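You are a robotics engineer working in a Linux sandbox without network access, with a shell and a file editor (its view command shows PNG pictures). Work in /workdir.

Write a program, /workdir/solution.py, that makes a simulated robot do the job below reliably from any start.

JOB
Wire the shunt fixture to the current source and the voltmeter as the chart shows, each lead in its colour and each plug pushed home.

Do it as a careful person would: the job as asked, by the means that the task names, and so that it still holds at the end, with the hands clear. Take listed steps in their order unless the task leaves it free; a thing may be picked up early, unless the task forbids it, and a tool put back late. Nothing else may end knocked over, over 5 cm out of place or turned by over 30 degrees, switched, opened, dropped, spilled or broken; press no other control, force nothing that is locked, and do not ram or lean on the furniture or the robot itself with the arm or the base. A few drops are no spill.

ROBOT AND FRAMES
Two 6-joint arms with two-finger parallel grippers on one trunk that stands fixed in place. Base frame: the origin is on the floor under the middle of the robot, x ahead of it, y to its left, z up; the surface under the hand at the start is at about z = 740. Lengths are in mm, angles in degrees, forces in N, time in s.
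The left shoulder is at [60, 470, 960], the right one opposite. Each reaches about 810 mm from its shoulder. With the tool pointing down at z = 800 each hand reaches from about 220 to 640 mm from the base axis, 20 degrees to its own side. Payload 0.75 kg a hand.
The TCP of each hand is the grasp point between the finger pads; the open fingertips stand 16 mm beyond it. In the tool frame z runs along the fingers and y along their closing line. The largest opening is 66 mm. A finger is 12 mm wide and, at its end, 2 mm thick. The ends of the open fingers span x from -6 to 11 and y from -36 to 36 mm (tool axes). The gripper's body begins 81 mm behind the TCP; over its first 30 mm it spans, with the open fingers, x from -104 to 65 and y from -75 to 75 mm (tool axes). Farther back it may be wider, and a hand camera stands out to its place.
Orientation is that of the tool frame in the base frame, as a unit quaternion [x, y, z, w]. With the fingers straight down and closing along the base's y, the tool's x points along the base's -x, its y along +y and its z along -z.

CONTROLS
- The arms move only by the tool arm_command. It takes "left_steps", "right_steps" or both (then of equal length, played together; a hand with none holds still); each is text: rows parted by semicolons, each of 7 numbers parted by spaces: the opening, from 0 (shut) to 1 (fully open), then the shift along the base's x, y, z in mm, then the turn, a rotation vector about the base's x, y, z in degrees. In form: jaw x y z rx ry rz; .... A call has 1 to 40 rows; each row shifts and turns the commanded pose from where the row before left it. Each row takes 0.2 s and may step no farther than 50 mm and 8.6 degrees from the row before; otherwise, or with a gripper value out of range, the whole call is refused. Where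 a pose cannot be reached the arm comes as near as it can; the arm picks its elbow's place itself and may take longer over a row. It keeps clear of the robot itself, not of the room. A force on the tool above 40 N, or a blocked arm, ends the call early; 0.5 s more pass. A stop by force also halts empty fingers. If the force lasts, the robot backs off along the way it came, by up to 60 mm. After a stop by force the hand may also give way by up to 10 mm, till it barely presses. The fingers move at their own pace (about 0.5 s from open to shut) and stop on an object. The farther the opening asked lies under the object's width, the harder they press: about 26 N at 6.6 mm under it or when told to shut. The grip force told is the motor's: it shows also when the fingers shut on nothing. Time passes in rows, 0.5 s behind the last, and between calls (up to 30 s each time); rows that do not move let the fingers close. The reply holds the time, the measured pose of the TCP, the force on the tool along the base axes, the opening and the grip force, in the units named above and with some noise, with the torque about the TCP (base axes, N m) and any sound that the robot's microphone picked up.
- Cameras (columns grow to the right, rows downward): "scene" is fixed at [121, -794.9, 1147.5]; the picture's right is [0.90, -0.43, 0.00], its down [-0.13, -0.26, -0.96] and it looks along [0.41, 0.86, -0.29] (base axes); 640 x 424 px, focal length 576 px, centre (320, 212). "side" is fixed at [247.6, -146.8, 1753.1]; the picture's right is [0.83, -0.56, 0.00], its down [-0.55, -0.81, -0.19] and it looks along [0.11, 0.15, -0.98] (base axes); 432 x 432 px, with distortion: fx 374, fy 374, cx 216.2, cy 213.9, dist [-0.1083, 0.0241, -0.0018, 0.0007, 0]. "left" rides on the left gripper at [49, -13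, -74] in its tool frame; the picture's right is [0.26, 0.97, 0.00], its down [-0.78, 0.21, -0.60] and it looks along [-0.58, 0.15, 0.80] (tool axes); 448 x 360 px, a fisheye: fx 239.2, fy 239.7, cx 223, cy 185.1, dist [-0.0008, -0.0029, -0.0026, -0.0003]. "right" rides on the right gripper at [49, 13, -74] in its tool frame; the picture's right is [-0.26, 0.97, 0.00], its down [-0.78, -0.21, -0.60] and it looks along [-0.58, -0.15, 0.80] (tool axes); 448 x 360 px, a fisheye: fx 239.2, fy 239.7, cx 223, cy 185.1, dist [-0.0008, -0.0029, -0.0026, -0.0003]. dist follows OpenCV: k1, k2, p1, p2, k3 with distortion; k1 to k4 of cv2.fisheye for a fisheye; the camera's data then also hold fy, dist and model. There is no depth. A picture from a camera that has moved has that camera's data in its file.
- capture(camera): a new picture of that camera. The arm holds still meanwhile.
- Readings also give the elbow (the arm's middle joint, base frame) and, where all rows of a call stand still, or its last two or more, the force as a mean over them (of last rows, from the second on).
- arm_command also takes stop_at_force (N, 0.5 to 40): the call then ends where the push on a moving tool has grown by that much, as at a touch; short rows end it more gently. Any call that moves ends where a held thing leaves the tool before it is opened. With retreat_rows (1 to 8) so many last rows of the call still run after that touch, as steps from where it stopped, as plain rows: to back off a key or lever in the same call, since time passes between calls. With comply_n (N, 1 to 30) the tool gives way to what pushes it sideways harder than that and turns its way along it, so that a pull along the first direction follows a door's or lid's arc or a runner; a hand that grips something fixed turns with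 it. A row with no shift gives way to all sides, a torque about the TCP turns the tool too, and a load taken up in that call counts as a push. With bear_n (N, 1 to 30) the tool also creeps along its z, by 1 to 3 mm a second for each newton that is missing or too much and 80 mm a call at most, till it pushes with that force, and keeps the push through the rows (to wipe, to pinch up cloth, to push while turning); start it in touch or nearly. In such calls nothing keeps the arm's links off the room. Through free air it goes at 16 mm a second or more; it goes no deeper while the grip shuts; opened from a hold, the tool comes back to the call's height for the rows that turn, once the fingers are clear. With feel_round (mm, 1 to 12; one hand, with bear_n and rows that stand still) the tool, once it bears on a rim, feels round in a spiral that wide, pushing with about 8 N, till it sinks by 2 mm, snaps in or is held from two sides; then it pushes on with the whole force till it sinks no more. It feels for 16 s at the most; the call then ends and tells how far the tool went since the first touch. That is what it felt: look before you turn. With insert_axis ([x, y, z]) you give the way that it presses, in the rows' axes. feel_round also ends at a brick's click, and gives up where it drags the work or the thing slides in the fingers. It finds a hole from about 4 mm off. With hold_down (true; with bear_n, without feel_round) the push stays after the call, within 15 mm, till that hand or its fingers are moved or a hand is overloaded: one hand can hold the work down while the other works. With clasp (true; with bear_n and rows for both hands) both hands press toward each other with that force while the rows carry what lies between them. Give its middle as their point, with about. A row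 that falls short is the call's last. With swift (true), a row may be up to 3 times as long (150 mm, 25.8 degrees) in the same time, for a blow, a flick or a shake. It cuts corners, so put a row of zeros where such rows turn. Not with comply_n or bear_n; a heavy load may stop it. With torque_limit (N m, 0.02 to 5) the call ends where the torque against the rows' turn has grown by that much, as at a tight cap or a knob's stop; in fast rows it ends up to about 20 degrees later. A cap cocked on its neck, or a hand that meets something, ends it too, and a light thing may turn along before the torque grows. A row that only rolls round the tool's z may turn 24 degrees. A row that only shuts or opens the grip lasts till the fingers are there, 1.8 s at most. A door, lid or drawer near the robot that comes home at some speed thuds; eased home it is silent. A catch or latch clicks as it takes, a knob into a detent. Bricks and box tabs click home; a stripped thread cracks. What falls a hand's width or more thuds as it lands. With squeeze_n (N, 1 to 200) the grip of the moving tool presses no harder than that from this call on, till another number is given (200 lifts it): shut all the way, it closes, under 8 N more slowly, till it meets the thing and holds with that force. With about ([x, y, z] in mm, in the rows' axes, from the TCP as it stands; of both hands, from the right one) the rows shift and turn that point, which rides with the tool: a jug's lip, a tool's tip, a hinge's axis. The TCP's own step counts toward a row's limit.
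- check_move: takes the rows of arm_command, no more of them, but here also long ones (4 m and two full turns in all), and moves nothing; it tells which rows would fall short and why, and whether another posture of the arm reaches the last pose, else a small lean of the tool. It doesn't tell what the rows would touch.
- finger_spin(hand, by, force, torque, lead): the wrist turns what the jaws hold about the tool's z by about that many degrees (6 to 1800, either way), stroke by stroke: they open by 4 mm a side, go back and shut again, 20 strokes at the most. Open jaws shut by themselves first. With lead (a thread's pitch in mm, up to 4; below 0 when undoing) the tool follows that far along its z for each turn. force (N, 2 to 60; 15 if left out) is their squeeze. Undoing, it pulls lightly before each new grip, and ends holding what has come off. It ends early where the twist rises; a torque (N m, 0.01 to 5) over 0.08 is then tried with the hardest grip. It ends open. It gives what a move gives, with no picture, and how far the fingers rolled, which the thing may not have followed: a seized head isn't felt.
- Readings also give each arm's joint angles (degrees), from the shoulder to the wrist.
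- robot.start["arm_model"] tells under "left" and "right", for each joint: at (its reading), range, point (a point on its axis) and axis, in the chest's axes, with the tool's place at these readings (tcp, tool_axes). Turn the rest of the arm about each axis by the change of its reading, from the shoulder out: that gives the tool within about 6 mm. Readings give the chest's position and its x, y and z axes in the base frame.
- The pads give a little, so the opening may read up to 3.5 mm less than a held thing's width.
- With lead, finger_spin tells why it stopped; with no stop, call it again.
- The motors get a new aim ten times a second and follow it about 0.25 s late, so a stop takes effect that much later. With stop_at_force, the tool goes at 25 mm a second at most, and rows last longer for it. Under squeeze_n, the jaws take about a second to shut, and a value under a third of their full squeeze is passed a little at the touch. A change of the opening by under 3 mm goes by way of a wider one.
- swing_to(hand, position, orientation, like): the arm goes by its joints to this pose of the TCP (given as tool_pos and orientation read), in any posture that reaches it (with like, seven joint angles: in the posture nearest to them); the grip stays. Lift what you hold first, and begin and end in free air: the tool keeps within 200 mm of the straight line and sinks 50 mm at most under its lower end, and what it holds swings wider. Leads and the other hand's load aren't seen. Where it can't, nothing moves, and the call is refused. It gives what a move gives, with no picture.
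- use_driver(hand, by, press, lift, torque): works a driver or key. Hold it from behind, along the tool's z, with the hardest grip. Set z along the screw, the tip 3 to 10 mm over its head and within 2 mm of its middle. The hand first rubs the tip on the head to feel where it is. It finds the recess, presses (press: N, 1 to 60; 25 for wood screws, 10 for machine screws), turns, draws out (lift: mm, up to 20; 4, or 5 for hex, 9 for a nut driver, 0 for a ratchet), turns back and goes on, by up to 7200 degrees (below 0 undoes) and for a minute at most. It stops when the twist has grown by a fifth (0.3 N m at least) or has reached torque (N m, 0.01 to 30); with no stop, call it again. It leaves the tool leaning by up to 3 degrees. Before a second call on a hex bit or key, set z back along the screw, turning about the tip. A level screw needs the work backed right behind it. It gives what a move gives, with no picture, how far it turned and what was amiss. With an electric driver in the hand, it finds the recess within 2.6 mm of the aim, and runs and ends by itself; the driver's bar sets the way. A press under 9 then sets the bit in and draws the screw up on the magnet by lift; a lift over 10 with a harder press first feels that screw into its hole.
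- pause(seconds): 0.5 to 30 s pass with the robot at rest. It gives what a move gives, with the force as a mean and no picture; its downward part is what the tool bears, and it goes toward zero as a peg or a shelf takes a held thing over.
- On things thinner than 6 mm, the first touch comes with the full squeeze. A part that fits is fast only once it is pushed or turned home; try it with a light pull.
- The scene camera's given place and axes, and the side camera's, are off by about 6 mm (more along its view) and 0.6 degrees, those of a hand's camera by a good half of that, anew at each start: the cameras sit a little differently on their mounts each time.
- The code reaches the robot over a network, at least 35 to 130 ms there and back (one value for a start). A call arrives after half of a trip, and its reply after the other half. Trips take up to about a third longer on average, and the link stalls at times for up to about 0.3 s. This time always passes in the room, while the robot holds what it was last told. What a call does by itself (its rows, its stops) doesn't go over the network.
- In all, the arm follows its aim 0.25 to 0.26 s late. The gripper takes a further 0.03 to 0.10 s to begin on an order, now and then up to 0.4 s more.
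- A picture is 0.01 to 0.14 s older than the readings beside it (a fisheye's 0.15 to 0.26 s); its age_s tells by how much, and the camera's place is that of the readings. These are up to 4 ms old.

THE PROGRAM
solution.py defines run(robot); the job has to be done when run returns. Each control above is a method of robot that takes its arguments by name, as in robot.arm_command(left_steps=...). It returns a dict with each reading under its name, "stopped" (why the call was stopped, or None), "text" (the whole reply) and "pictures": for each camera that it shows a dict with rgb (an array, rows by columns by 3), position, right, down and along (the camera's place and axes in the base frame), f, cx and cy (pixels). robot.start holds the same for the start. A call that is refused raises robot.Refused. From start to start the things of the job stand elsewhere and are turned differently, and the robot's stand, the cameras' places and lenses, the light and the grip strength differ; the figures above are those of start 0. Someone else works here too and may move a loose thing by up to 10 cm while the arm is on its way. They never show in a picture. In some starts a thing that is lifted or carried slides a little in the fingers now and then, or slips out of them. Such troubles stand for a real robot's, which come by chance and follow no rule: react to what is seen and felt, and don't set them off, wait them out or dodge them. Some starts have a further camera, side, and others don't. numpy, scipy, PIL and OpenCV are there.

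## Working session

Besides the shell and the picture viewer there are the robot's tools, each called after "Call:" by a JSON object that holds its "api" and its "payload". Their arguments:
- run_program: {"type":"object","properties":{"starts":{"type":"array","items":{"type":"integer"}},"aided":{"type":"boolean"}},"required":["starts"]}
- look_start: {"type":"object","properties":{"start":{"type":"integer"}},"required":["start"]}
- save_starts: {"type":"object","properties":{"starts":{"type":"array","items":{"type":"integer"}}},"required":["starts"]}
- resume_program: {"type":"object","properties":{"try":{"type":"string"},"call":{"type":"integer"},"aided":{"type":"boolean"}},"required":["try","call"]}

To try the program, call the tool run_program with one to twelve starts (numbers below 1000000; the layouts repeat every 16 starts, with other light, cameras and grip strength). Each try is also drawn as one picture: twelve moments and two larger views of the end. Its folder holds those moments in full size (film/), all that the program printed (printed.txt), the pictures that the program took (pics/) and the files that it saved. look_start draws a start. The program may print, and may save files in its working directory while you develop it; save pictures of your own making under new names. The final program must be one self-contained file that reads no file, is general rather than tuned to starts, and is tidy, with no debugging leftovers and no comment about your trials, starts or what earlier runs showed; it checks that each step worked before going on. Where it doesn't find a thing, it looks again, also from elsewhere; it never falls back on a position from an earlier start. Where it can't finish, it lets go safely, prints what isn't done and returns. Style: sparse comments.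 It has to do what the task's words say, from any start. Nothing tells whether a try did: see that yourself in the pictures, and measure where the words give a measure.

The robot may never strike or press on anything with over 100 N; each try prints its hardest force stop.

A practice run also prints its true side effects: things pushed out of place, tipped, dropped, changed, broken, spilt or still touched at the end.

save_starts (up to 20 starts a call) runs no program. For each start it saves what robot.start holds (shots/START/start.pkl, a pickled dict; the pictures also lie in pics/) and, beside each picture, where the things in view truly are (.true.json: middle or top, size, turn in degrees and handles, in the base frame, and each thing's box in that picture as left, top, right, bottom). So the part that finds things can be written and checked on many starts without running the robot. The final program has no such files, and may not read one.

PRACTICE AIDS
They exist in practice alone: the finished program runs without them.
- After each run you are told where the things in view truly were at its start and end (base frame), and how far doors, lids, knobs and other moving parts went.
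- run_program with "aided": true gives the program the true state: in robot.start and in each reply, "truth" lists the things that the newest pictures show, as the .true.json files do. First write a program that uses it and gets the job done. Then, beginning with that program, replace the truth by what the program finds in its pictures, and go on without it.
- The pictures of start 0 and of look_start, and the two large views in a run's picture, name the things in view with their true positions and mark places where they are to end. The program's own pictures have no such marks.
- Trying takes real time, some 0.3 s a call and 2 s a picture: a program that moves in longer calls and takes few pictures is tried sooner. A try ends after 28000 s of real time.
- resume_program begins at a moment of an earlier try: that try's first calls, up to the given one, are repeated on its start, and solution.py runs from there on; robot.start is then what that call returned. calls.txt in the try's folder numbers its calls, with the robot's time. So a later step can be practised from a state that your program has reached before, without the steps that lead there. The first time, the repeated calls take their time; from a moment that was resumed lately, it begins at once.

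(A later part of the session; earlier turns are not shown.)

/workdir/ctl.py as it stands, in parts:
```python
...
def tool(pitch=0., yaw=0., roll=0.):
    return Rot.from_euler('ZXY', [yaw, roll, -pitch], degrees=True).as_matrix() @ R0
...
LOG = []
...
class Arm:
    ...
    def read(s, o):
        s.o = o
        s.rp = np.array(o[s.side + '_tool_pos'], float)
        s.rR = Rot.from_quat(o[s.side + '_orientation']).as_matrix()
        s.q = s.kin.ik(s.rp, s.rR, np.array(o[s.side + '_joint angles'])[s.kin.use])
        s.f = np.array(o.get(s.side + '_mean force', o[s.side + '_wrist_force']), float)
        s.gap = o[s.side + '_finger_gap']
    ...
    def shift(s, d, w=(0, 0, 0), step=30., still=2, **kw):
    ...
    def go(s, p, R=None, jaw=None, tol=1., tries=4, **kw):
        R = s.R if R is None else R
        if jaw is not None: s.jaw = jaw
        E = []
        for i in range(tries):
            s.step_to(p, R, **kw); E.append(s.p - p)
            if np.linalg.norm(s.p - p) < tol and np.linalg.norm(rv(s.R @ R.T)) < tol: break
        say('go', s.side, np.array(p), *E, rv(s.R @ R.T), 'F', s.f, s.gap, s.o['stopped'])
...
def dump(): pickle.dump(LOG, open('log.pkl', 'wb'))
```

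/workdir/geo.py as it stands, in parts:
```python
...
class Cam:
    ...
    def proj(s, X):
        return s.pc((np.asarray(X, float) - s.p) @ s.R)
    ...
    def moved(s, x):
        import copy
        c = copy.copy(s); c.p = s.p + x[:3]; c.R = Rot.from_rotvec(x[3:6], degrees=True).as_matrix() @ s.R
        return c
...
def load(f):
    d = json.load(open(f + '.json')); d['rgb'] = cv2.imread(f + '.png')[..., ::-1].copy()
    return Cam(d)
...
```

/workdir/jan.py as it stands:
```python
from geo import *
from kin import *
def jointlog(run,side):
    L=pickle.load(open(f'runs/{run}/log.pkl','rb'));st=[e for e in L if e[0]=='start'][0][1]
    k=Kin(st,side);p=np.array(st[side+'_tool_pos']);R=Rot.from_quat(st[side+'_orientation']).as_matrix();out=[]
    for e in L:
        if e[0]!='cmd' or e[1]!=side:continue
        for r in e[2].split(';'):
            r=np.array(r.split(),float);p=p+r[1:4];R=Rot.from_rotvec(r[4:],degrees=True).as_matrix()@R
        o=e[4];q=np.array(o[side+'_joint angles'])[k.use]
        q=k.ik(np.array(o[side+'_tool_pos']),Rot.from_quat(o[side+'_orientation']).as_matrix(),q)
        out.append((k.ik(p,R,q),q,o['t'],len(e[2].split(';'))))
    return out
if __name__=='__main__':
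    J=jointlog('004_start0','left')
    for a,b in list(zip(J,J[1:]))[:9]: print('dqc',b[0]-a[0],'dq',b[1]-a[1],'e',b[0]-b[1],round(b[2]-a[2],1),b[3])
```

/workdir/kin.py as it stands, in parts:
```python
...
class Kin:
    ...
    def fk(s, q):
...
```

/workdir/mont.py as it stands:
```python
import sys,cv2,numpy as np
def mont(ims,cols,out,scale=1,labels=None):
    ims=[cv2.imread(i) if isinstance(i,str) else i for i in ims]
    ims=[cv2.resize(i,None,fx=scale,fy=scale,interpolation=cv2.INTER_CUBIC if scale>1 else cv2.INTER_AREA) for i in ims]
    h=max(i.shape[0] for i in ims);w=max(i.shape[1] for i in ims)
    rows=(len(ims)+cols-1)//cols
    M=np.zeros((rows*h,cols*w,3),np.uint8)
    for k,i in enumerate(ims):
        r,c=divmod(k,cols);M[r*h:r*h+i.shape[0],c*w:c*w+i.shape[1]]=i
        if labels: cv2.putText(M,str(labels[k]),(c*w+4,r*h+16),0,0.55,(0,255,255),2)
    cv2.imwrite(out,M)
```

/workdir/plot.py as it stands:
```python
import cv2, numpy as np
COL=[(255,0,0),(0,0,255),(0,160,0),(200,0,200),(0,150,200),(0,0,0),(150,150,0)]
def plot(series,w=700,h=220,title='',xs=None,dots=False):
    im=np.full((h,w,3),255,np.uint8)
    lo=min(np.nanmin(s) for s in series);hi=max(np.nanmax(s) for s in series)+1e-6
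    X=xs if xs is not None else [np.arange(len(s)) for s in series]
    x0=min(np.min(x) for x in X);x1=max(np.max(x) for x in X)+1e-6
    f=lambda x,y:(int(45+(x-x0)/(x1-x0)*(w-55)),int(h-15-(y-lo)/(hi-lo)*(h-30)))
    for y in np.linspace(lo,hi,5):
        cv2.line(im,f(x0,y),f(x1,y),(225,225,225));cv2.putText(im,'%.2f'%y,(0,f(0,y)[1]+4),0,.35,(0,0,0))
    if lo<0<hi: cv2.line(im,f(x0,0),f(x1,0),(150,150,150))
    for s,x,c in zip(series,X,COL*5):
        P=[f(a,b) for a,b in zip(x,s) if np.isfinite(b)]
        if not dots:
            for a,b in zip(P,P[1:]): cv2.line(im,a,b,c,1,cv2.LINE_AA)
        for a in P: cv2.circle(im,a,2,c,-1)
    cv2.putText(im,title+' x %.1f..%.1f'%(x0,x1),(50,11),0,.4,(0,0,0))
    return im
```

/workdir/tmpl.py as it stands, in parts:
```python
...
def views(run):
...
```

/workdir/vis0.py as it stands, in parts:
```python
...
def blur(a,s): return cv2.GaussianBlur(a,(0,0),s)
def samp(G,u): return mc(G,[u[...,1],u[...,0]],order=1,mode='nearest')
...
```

View /workdir/v/a.png

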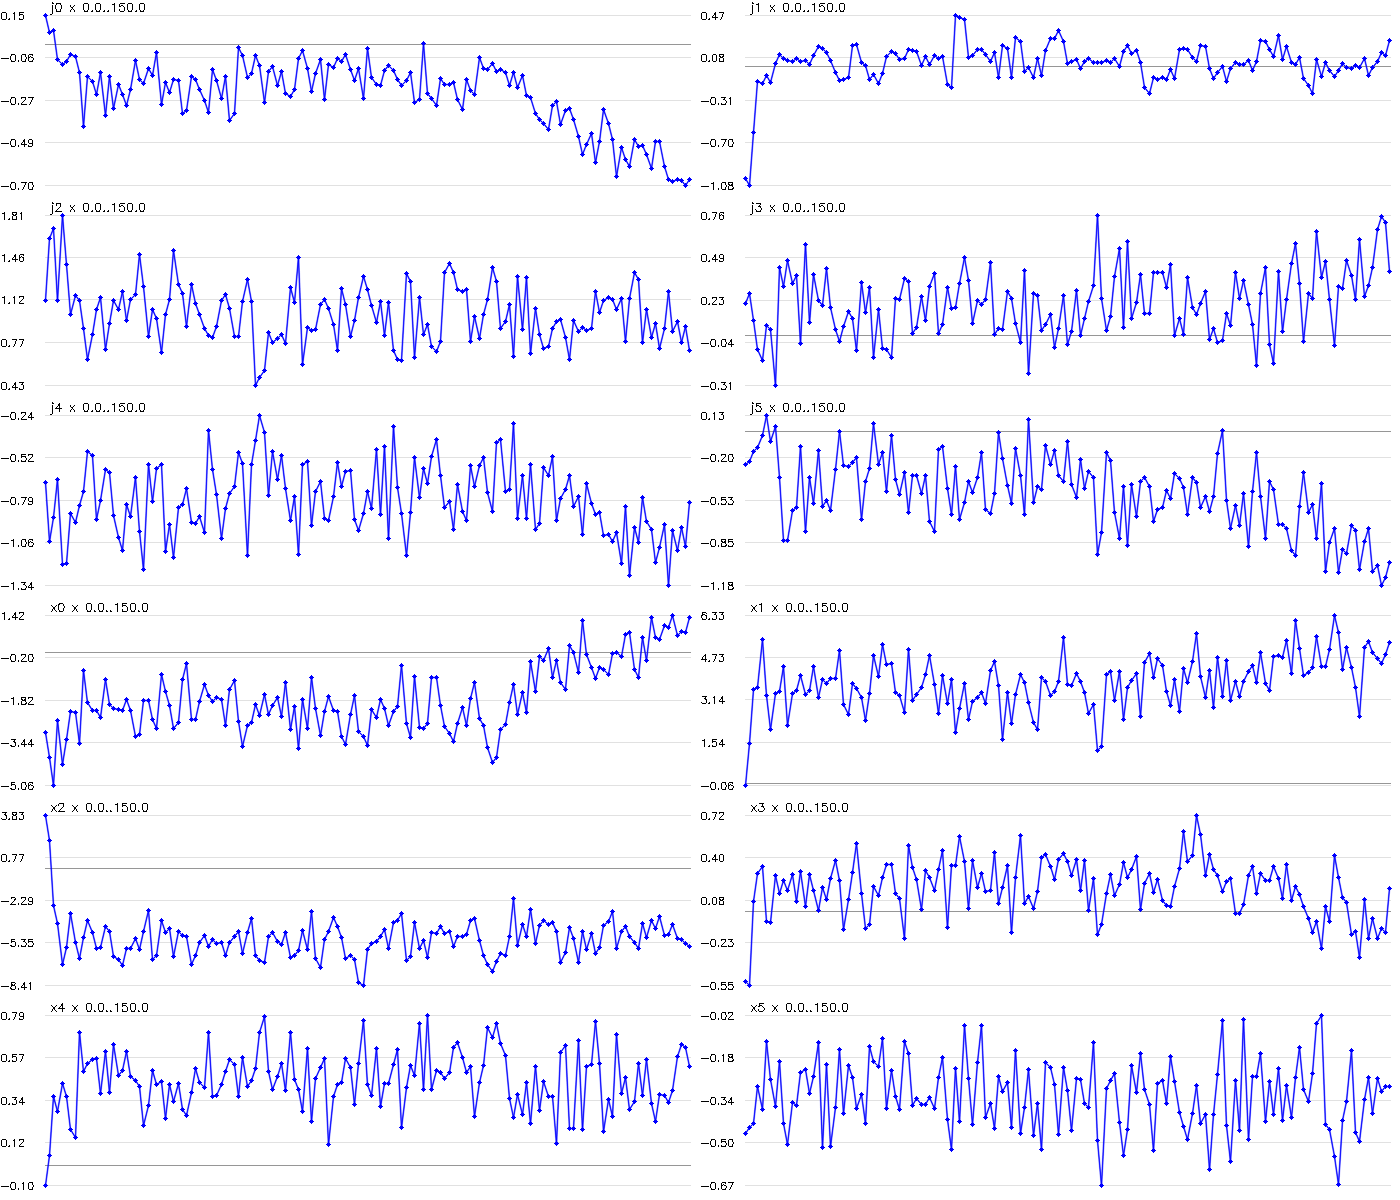

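```bash
cd /workdir; cat > e5.py <<'E'
import sys; sys.path.insert(0, '/workdir')
from ctl import *
def run(robot):
    L, Rr = Arm(robot, 'left'), Arm(robot, 'right')
    LOG.append(('start', robot.start)); rng = np.random.default_rng(0)
    try:
        Rr.go([300, -280, 950], tool(0, 0), tries=1)
        L.go([400, 100, 815], tool(20, 0), tries=1)
        L.shift([15, 0, 0], step=4)
        for i in range(10): L.shift([0, 0, 0])
        for i in range(25): L.shift([.3, 0, 0])
        for i in range(20): L.shift([1, 0, 0])
        L.shift([-40, 0, 0]); L.shift([15, 0, 0], step=4)
        for i in range(12): L.shift([2, 0, 0], step=.5)
        L.shift([-40, 0, 0]); L.shift([15, 0, 0], step=4)
        for i in range(12): L.shift([2, 0, 0], still=0)
        for i in range(8):
            L.shift([-20, 0, 0], step=10); L.shift([20, 0, 0], step=5)
    finally:
        dump()
E
cp e5.py solution.py
```

```text
(no output)
```

Call:
{"api": "run_program", "payload": {"starts": [0]}}

```text
start 0: the program ran to its end; ended at 135 s after 102 calls; force stops 0; side effects: none; picture: runs/006_start0/film.png
truly, at the start (base frame, mm): red patch lead middle [325.0, -21.0, 747.0]; red banana plug middle [426.0, -59.0, 747.0], turned 75.0 degrees; red banana plug middle [423.0, -87.0, 746.0], turned 54.0 degrees; black patch lead middle [329.0, 148.0, 743.0]; black banana plug middle [446.0, 165.0, 746.0], turned -94.0 degrees; black banana plug middle [443.0, 117.0, 746.0], turned -94.0 degrees; yellow patch lead middle [295.0, -201.0, 743.0]; yellow banana plug middle [412.0, -185.0, 746.0], turned -94.0 degrees; yellow banana plug middle [408.0, -233.0, 746.0], turned -94.0 degrees; blue patch lead middle [332.0, 6.0, 744.0]; blue banana plug middle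 [448.0, 34.0, 746.0], turned -88.0 degrees; blue banana plug middle [447.0, -14.0, 746.0], turned -91.0 degrees; brass thumb nut middle [365.0, 287.0, 750.0], turned -90.0 degrees; current source middle [554.0, 153.0, 787.0], turned -86.0 degrees; brass thumb nut middle [420.0, 287.0, 750.0], turned -90.0 degrees; bench voltmeter middle [554.0, -170.0, 787.0], turned -89.0 degrees
truly, at the end (base frame, mm): red patch lead middle [325.0, -21.0, 747.0]; red banana plug middle [426.0, -59.0, 747.0], turned 75.0 degrees; red banana plug middle [423.0, -87.0, 746.0], turned 54.0 degrees; black patch lead middle [329.0, 148.0, 743.0]; black banana plug middle [446.0, 165.0, 746.0], turned -94.0 degrees; black banana plug middle [443.0, 117.0, 746.0], turned -94.0 degrees; yellow patch lead middle [295.0, -201.0, 743.0]; yellow banana plug middle [412.0, -185.0, 746.0], turned -94.0 degrees; yellow banana plug middle [408.0, -233.0, 746.0], turned -94.0 degrees; blue patch lead middle [332.0, 6.0, 744.0]; blue banana plug middle [448.0, 34.0, 746.0], turned -88.0 degrees; blue banana plug middle [447.0, -14.0, 746.0], turned -91.0 degrees; current source middle [554.0, 153.0, 787.0], turned -86.0 degrees; shunt fixture middle [553.0, -10.0, 797.0], turned -90.0 degrees; brass thumb nut middle [420.0, 287.0, 750.0], turned -90.0 degrees; brass thumb nut middle [475.0, 287.0, 750.0], turned -90.0 degrees
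```

```bash
cd /workdir; python3 - <<'E'
from jan import *
from plot import *
from mont import *
J=jointlog('006_start0','left')
st=pickle.load(open('shots/0/start.pkl','rb'));k=Kin(st,'left')
QC=np.array([j[0] for j in J]);Q=np.array([j[1] for j in J])
X=np.array([k.fk(a)[0]-k.fk(b)[0] for a,b in zip(Q,QC)]);Rz=Q-QC
mont([plot([Rz[:,j]],700,220,f'j{j}') for j in range(6)]+[plot([X[:,j]],700,220,f'x{j}') for j in range(3)],2,'v/a.png')
E
```

```text
(no output)
```

View /workdir/v/a.png

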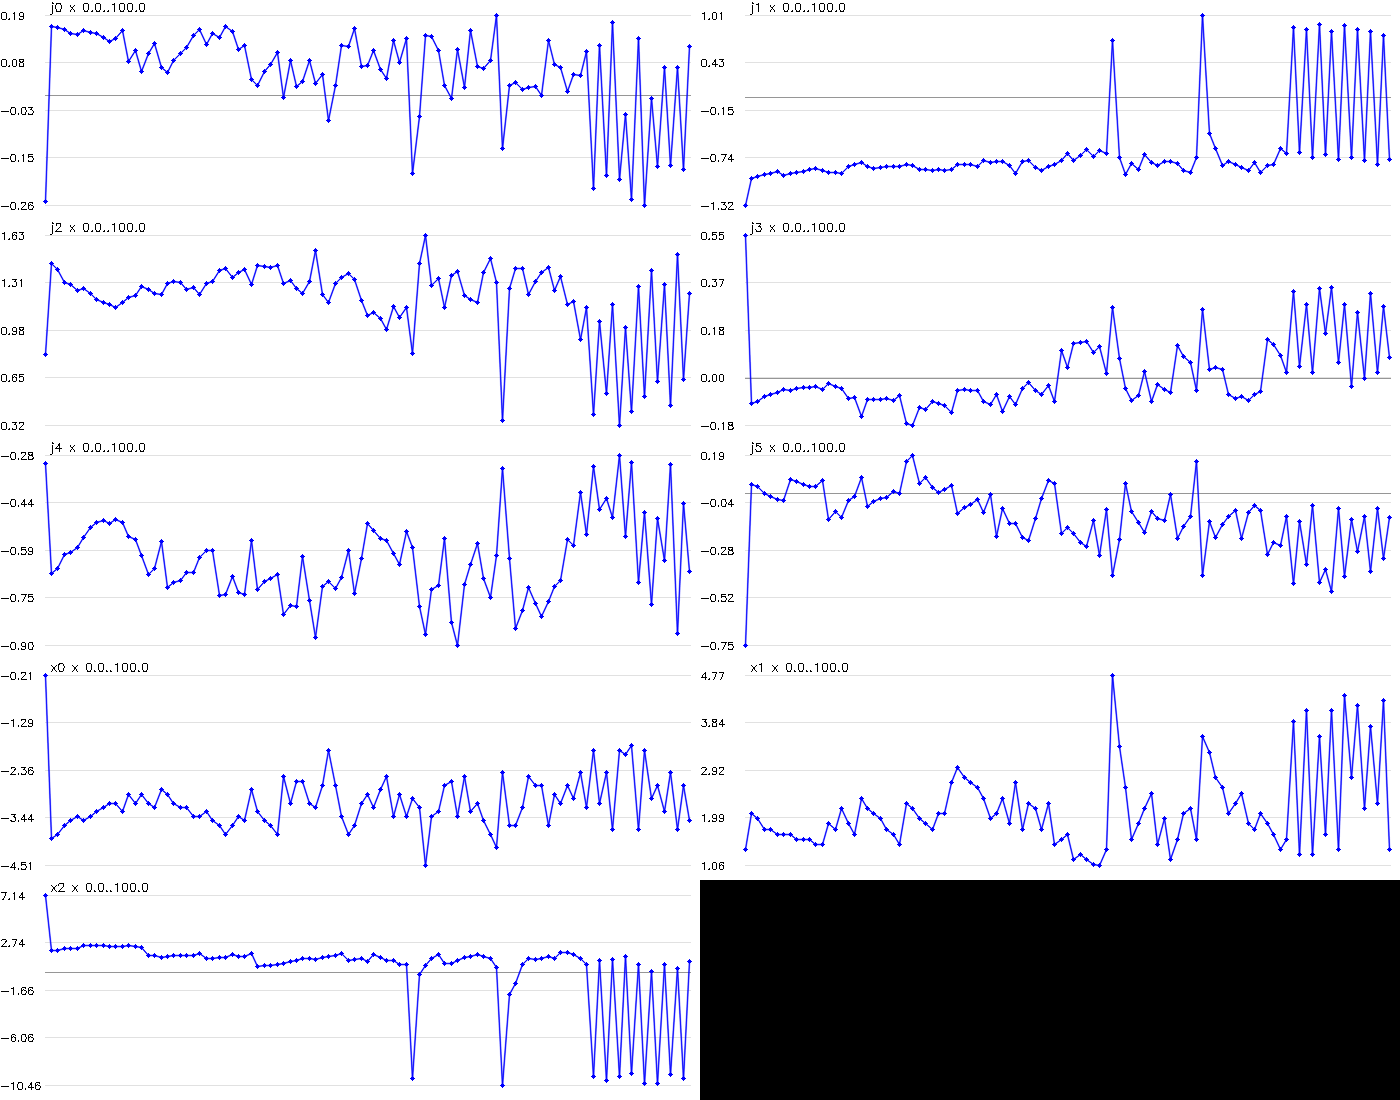

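```bash
cd /workdir; cat > plugfit.py <<'E'
from vis0 import *
def unit(v): return v/np.linalg.norm(v,axis=-1,keepdims=True)
TINT={'red':(1,-.5,-.5),'blue':(-.5,-.5,1),'yellow':(.5,.5,-1),'black':(-.4,-.4,-.4)}
def outline(eye,c,a):
    """rows: s, r, phi, outward along, outward radial, is pin"""
    se=(eye-c)@a;rho=np.linalg.norm(eye-c-se*a);P=[]
    for s,r,pin in [(s,6,0) for s in np.linspace(-14.5,14.5,13)]+[(s,4.3+(s+16)*.152,0) for s in np.linspace(-25.5,-18,5)]+[(s,1.7,1) for s in np.linspace(19,28,5)]:
        P+=[(s,r,k*np.arccos(min(r/rho,1)),0,1,pin) for k in (-1,1)]
    for s,r,n,pin in ((16,6,9,0),(-16,6,9,0)):
        facing=(se-s)*s>0
        P+=[(s,r,f+np.pi*facing,np.sign(s)*np.cos(f),abs(np.sin(f))*.5,pin) for f in np.linspace(-1.2,1.2,n)]
    P+=[(30,.9,f+np.pi*(se>30),np.cos(f),abs(np.sin(f))*.5,1) for f in (-.7,0,.7)]
    P=np.array(P);X=surface(eye,c,a,P)[0]
    Y=X[:,None]+unit(eye-X)[:,None]*np.arange(.5,40,.5)[:,None]-c
    s=Y@a;r=np.linalg.norm(Y-s[...,None]*a,axis=-1)
    hid=(r<np.interp(s,[-45,-44,-26.6,-26.5,-16.1,-16,16,16.1,29,30],[-1,2.6,2.6,3.2,4.8,5.9,5.9,1.5,1.5,-1])).any(1)
    return P[~hid]
def surface(eye,c,a,P):
    d=eye-c;u=unit(d-(d*a).sum(-1,keepdims=True)*a);w=np.cross(a,u)
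    c,a,u,w=(v[...,None,:] for v in (c,a,u,w));s,r,f,ka,kr=(P[:,i,None] for i in range(5))
    n=np.cos(f)*u+np.sin(f)*w
    return c+s*a+r*n, np.where(ka==0,a,np.cos(f)*w-np.sin(f)*u), ka*a+kr*np.sin(f)*w
def normals(cam,c,a,P):
    X,T,O=surface(cam.p,c,a,P);u=cam.proj(X);t=unit(cam.proj(X+.1*T)-u);n=t[...,::-1]*[1,-1]
    return u,n*np.sign(((cam.proj(X+.1*O)-u)*n).sum(-1,keepdims=True))
class PlugFit:
    def __init__(s,cam,colour,ok):
        s.cam=cam;f=cam.rgb.astype(np.float32)/255
        if colour=='black': f=np.sqrt(f)*1.5
        s.F=blur(f@np.float32(TINT[colour]),.7);s.G=blur(f.mean(2),.7);s.ok=ok.astype(np.float32)
    def edge(s,u,n,pin,h):
        e=samp(s.F,u-h*n)-samp(s.F,u+h*n);g=np.abs(samp(s.G,u-h*n)-samp(s.G,u+h*n))
        return np.where(pin,g,e)*(samp(s.ok,u)>.99)
    def search(s,C,A,c,a,h=1.5):
        P=outline(s.cam.p,c,a);n=normals(s.cam,c,a,P)[1]
        u=s.cam.proj(surface(s.cam.p,C,A,P)[0])
        return np.tanh(s.edge(u,n,P[:,5]>0,h)/.15).mean(1)
    def refine(s,pose,x,x0,sd,widths=(3,2,1.5)):
        for w in widths:
            c,a=pose(x);P=outline(s.cam.p,c,a);u,n=normals(s.cam,c,a,P);t=np.arange(-w,w+.01,.1)
            e=s.edge(u[:,None]+t[:,None]*n[:,None],n[:,None],P[:,5:6]>0,.8)
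            k=(e*np.exp(-.5*(t/w)**2)).argmax(1);k2=np.clip(k[:,None]+np.arange(-4,5),0,len(t)-1);k=np.take_along_axis(k2,np.take_along_axis(e,k2,1).argmax(1)[:,None],1)[:,0]
            W=np.clip(e[np.arange(len(k)),k]/.06,0,1)*(k>0)*(k<len(t)-1)*np.where(P[:,5]>0,.6,1);Q=u+t[k][:,None]*n
            res=lambda x:((s.cam.proj(surface(s.cam.p,*pose(x),P)[0])-Q)*n).sum(1)
            for _ in range(3):
                r=res(x);J=np.array([res(x+d)-r for d in np.eye(len(x))*.01]).T/.01
                w2=W**2/(1+(r/.6)**2)/.6**2;H=(J.T*w2)@J+np.diag(1/sd**2)
                x=x-np.linalg.solve(H,(J.T*w2)@r+(x-x0)/sd**2)
        s.dbg=(Q,W,res(x));s.cov=np.linalg.inv(H)
        return x,float(np.mean(W*(np.abs(res(x))<1)))
def axis(yaw,pitch):
    y,p=np.radians(yaw),np.radians(pitch);return np.stack([np.cos(y)*np.cos(p),np.sin(y)*np.cos(p),np.sin(p)+0*y],-1)
def held_pose(x): return x[...,:3],axis(180-x[...,3],x[...,4])
def table_pose(x): return x[...,:3],axis(x[...,3],x[...,4])
def near_mask(m,gap):
    ok=np.ones(m.rgb.shape[:2],np.uint8);s=np.sign(m.p[1]);h=gap/2
    P=np.array([[x,s*y,16-d] for d in np.linspace(0,50,6) for x in (-1.2-.364*d,8.4+.203*d) for y in (h+.1*d,h+2.4+.419*d)])
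    cv2.fillConvexPoly(ok,cv2.convexHull(m.proj(P).round().astype(np.int32)),0)
    return cv2.erode(ok,np.ones((3,3),np.uint8))>0
def fit_held(m,colour,gap,pitch):
    f=PlugFit(m,colour,near_mask(m,gap));x0=np.array([2,0,12.5,0,pitch])
    g=np.stack(np.meshgrid(np.arange(-12,12.1,.8),[-.7,0,.7],np.arange(-6,6.1,1.5),[0],np.arange(-20,20.1,2.5)),-1).reshape(-1,5)+x0
    sc=f.search(*held_pose(g),*held_pose(x0));x=g[sc.argmax()]
    x,q=f.refine(held_pose,x,x0,np.array([10,.5,3,1.5,10]))
    return x,q,f
def draw(f,pose,x,k=4,r=75):
    cam=f.cam;c,a=pose(x);u0=cam.proj(c).astype(int);im=((cam.rgb[...,::-1]/255.)**.6*255).astype(np.uint8)
    im=cv2.resize(cv2.copyMakeBorder(im,r,r,r,r,0)[u0[1]:u0[1]+2*r,u0[0]:u0[0]+2*r],None,fx=k,fy=k,interpolation=cv2.INTER_CUBIC)
    pt=lambda u:tuple(((u-u0+r+.5)*k-.5).round().astype(int).tolist())
    for u in normals(cam,c,a,outline(cam.p,c,a))[0]: cv2.circle(im,pt(u),1,(0,255,0),-1)
    for q,w,e in zip(*f.dbg):
        if w>.5: cv2.circle(im,pt(q),1,(255,0,255),-1)
    return im[::-1,::-1].copy()
E
cat > t5.py <<'E'
from tmpl import *
from plugfit import *
import time
vs,B,st=views('004_start0');ims=[]
for c in vs:
    if c.side=='left' and c.o['left_finger_gap']<13:
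        m=copy.copy(c.mount);m.rgb=c.rgb;t=time.time()
        x,q,f=fit_held(m,'black',c.o['left_finger_gap'],-20);cc,a=held_pose(x);print(x,round(q,2),'tip',cc+30.5*a,np.sqrt(np.diag(f.cov)),round(time.time()-t,2));ims.append(draw(f,held_pose,x,3,65))
ims=ims[:4]
VS,_=pickle.load(open('vs2.pkl','rb'));E=[]
for c,name,box,x in VS:
    x=x.copy();x[2]+=2;cm=c.moved(x)
    for t in c.truth:
        if 'plug' not in t['name']: continue
        P=np.array(t['centre']);uv=cm.proj(P);yaw=(t['yaw']+180)%180-90
        if np.linalg.norm(P-cm.p)<170 and 60<uv[0]<390 and 50<uv[1]<300 and c.ok[int(uv[1]),int(uv[0])]:
            f=PlugFit(cm,t['name'].split()[0],c.ok);x0=np.r_[P-4*axis(yaw,0),yaw,0]
            x,q=f.refine(table_pose,x0,x0,np.array([10,10,10,10,10.]));E.append(np.r_[x-x0,q,np.linalg.norm(x[:3]-cm.p)-np.linalg.norm(x0[:3]-cm.p),['red','blue','yellow','black'].index(t['name'].split()[0])])
            if len(E)%9==0 and len(ims)<12: ims.append(draw(f,table_pose,x,3,65))
E=np.array(E)
for k in range(4): e=E[E[:,-1]==k];print(len(e),e.mean(0),e.std(0))
mont(ims,4,'v/a.png')
E
python3 t5.py
```

```text
[  4.65   0.63   7.54  -0.4  -16.74] 0.28 tip [-24.56   0.42  -1.24] [0.53 0.16 0.8  0.69 2.71] 0.53
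[  3.54   0.85   8.91   0.94 -12.18] 0.34 tip [-26.27   1.34   2.47] [0.86 0.2  1.02 0.47 1.8 ] 0.52
[ 15.31   0.23  11.32   1.45 -36.51] 0.41 tip [-9.19  0.85 -6.82] [0.32 0.14 0.55 0.92 3.91] 0.54
[  9.77   0.76  11.04   1.07 -30.14] 0.38 tip [-16.61   1.26  -4.28] [0.24 0.13 0.53 0.69 2.41] 0.52
[ 12.9    0.59  12.53   1.38 -31.17] 0.36 tip [-13.19   1.22  -3.26] [0.32 0.14 0.64 0.9  3.86] 0.56
[ 10.93   0.65  11.66   0.65 -33.64] 0.35 tip [-14.46   0.93  -5.23] [0.51 0.16 0.77 1.04 4.78] 0.52
[ -0.37   0.71   7.89   0.29 -12.42] 0.53 tip [-30.15   0.86   1.33] [0.46 0.13 0.64 0.4  1.52] 0.54
[  9.93   0.83  13.76   0.96 -32.2 ] 0.46 tip [-15.88   1.27  -2.5 ] [0.25 0.13 0.63 0.84 3.8 ] 0.52
[ 12.14   0.58  13.67   0.75 -41.12] 0.47 tip [-10.84   0.88  -6.39] [0.36 0.12 0.56 0.91 3.74] 0.53
[ 2.72  0.82 11.02 -0.41 -9.38] 0.55 tip [-27.37   0.61   6.05] [0.33 0.1  0.58 0.41 1.59] 0.52
[ 2.98  0.77 10.31 -0.05 -6.39] 0.55 tip [-27.33   0.74   6.91] [0.34 0.11 0.64 0.41 1.49] 0.52
45 [-0.48 -0.61  0.52 -1.41 -2.1   0.82 -0.28  0.  ] [0.92 1.22 1.   1.27 2.32 0.08 1.5  0.  ]
47 [-0.01  0.4   1.29  1.02 -3.77  0.81 -0.84  1.  ] [1.1  0.78 0.9  1.82 1.97 0.09 1.35 0.  ]
12 [ 0.82 -0.59  0.62 -1.01 -4.38  0.86  0.17  2.  ] [1.28 0.67 1.24 1.98 1.76 0.05 1.89 0.  ]
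16 [-1.61 -3.07  1.85  3.3  -4.04  0.76 -3.29  3.  ] [4.28 5.23 4.77 5.73 3.51 0.15 8.47 0.  ]
```

View /workdir/v/a.png

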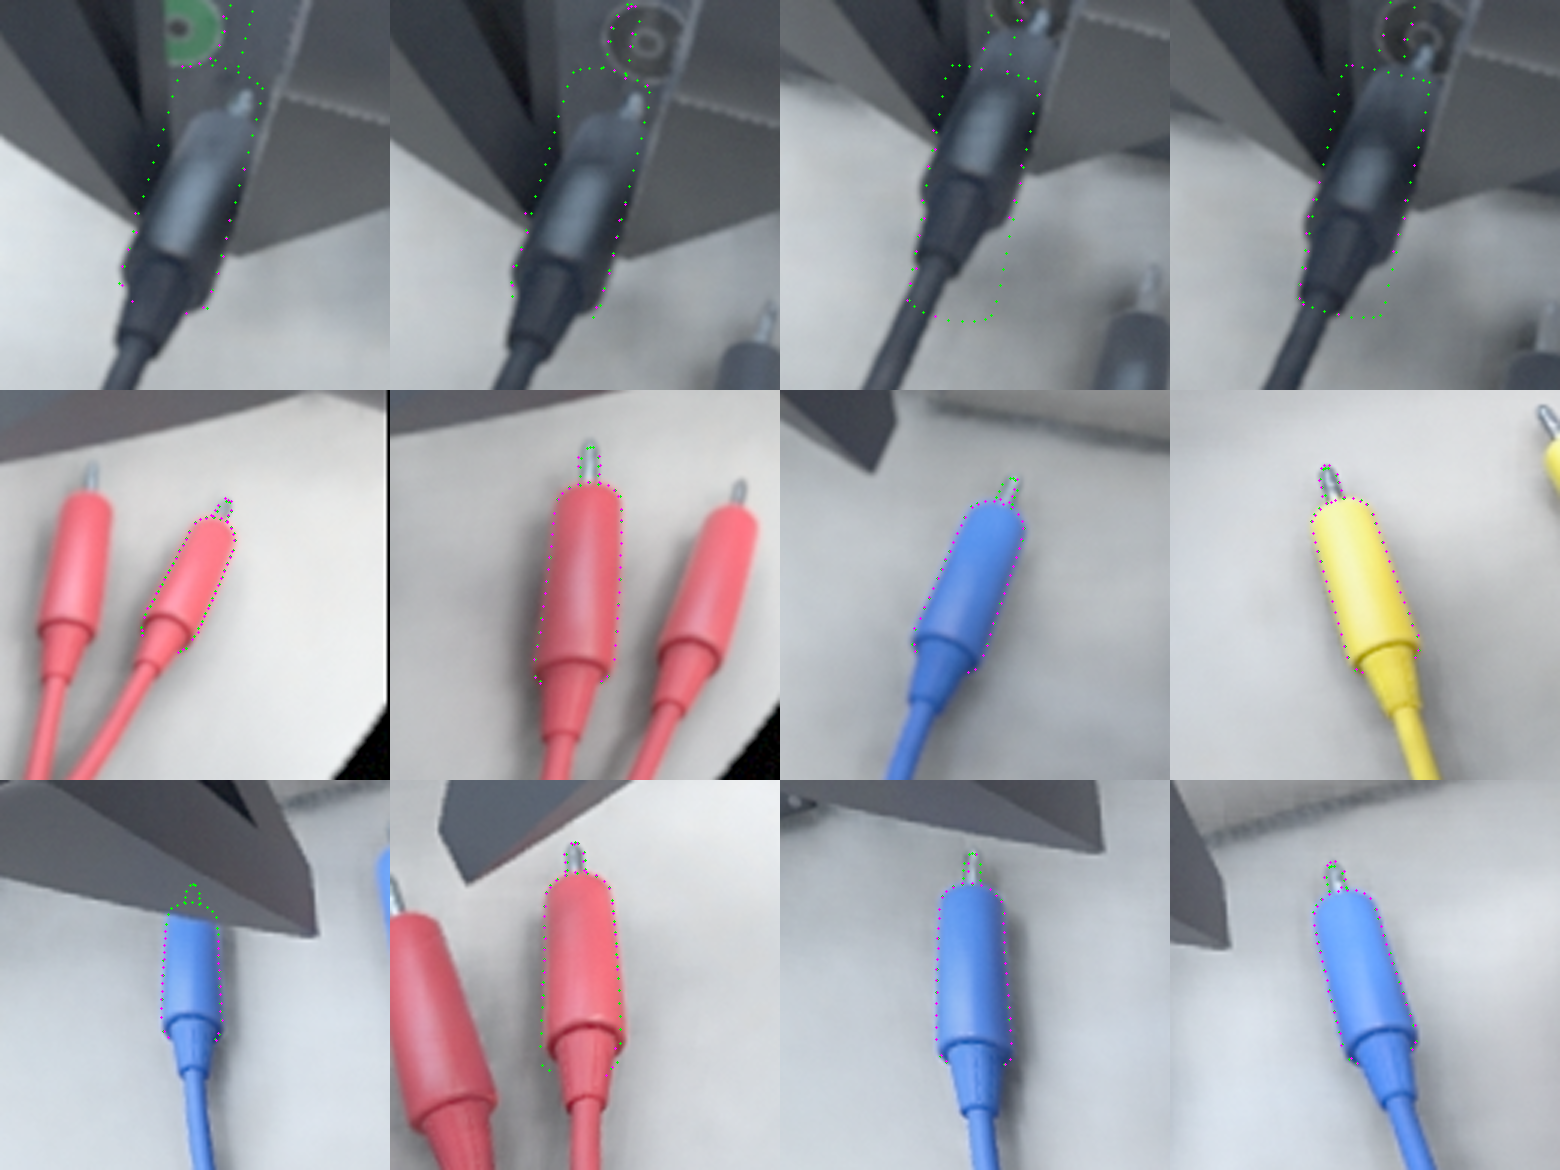

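```bash
cd /workdir; python3 - <<'E'
s=open('plugfit.py').read()
a=s.index('def outline');b=s.index('def surface')
s=s[:a]+'''DIM=np.array([16,6,4.3,2.7,26.5,1.7,30.5,1.9])
def outline(eye,c,a,dim=None,keep=None):
    """rows: s, r, phi, outward along, outward radial, is pin"""
    L,Rb,r1,r2,sn,rp,sp,rc=DIM if dim is None else dim
    se=(eye-c)@a;rho=np.linalg.norm(eye-c-se*a);P=[]
    sides=[(s,Rb,0) for s in np.linspace(1-L,L-1,11)]+[(-sn+t*(sn-L),r2+t*(r1-r2),0) for t in np.linspace(.1,.8,5)]+[(-sn-t,rc,0) for t in (2,3.5,5)]+[(sp-t,rp,1) for t in np.linspace(2.5,11,5)]
    for s,r,pin in sides:
        P+=[(s,r,k*np.arccos(min(r/rho,1)),0,1,pin) for k in (-1,1)]
    for s,r,F in ((L,Rb,np.linspace(-1.2,1.2,9)),(-L,Rb,[-1.35,-1.2,-1.05,-.9,.9,1.05,1.2,1.35]),(-sn,r2,[-1.15,1.15])):
        P+=[(s,r,f+np.pi*((se-s)*s>0),np.sign(s)*np.cos(f),abs(np.sin(f))*.5,0) for f in F]
    P+=[(sp-.5,.9,f+np.pi*(se>30),np.cos(f),abs(np.sin(f))*.5,1) for f in (-.7,0,.7)]
    P=np.array(P)
    if dim is not None: return P
    X=surface(eye,c,a,P)[0]
    Y=X[:,None]+unit(eye-X)[:,None]*np.arange(.5,40,.5)[:,None]-c
    s=Y@a;r=np.linalg.norm(Y-s[...,None]*a,axis=-1)
    hid=(r<np.interp(s,[-45,-44,-sn-.1,-sn,-L-.1,-L,L,L+.1,sp-2,sp-1],[-1,rc,rc,r2,r1,Rb,Rb,rp,rp,-1])-.1).any(1)
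    outline.keep=~hid
    return P[~hid]
'''+s[b:]
s=s.replace("s.dbg=(Q,W,res(x));","s.dbg=(Q,W,res(x));s.n=n;s.keep=outline.keep;")
open('plugfit.py','w').write(s)
E
cat > t6.py <<'E'
from tmpl import *
from plugfit import *
import plugfit
from scipy.sparse import lil_matrix
VS,_=pickle.load(open('vs2.pkl','rb'));O=[]
for c,name,box,x in VS:
    x=x.copy();x[2]+=2;cm=c.moved(x)
    for t in c.truth:
        if 'plug' not in t['name'] or t['tilt']!=90: continue
        P=np.array(t['centre']);uv=cm.proj(P);yaw=(t['yaw']+180)%180-90
        if np.linalg.norm(P-cm.p)<150 and 60<uv[0]<390 and 70<uv[1]<300 and c.ok[int(uv[1]),int(uv[0])] and r'red'!=t['name'][:3]:
            f=PlugFit(cm,t['name'].split()[0],c.ok);x0=np.r_[P-4*axis(yaw,0),yaw,0]
            x,q=f.refine(table_pose,x0,x0,np.array([10,10,1,10,.1]))
            if q>.7: O.append((cm,x,*f.dbg[:2],f.n,f.keep,x0))
print(len(O))
def res(z):
    r=[]
    for (cm,x,Q,W,n,keep,x0),y in zip(O,z[8:].reshape(-1,4)):
        c,a=table_pose(np.r_[y,0]);P=outline(cm.p,c,a,z[:8])[keep]
        r+=[((cm.proj(surface(cm.p,c,a,P)[0])-Q)*n).sum(1)*W,[(y[2]-746)*.5]]
    return np.concatenate(r)
n=[len(o[3])+1 for o in O];S=lil_matrix((sum(n),8+4*len(O)));S[:,:8]=1
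for i,(a,b) in enumerate(zip(np.cumsum([0]+n),np.cumsum(n))): S[a:b,8+4*i:12+4*i]=1
o=least_squares(res,np.r_[DIM,np.concatenate([o[1][:4] for o in O])],jac_sparsity=S,loss='soft_l1',f_scale=.4,max_nfev=15,x_scale='jac')
print(o.x[:8],np.median(np.abs(o.fun)));d=o.x[8:].reshape(-1,4)-np.array([o[6][:4] for o in O]);print(d.mean(0),d.std(0))
E
python3 t6.py
```

```text
41
[15.74  6.05  4.41  2.86 26.33  1.7  30.54  1.88] 0.17008555348404836
[0.65 0.1  0.07 0.14] [1.09 1.18 0.8  0.41]
```

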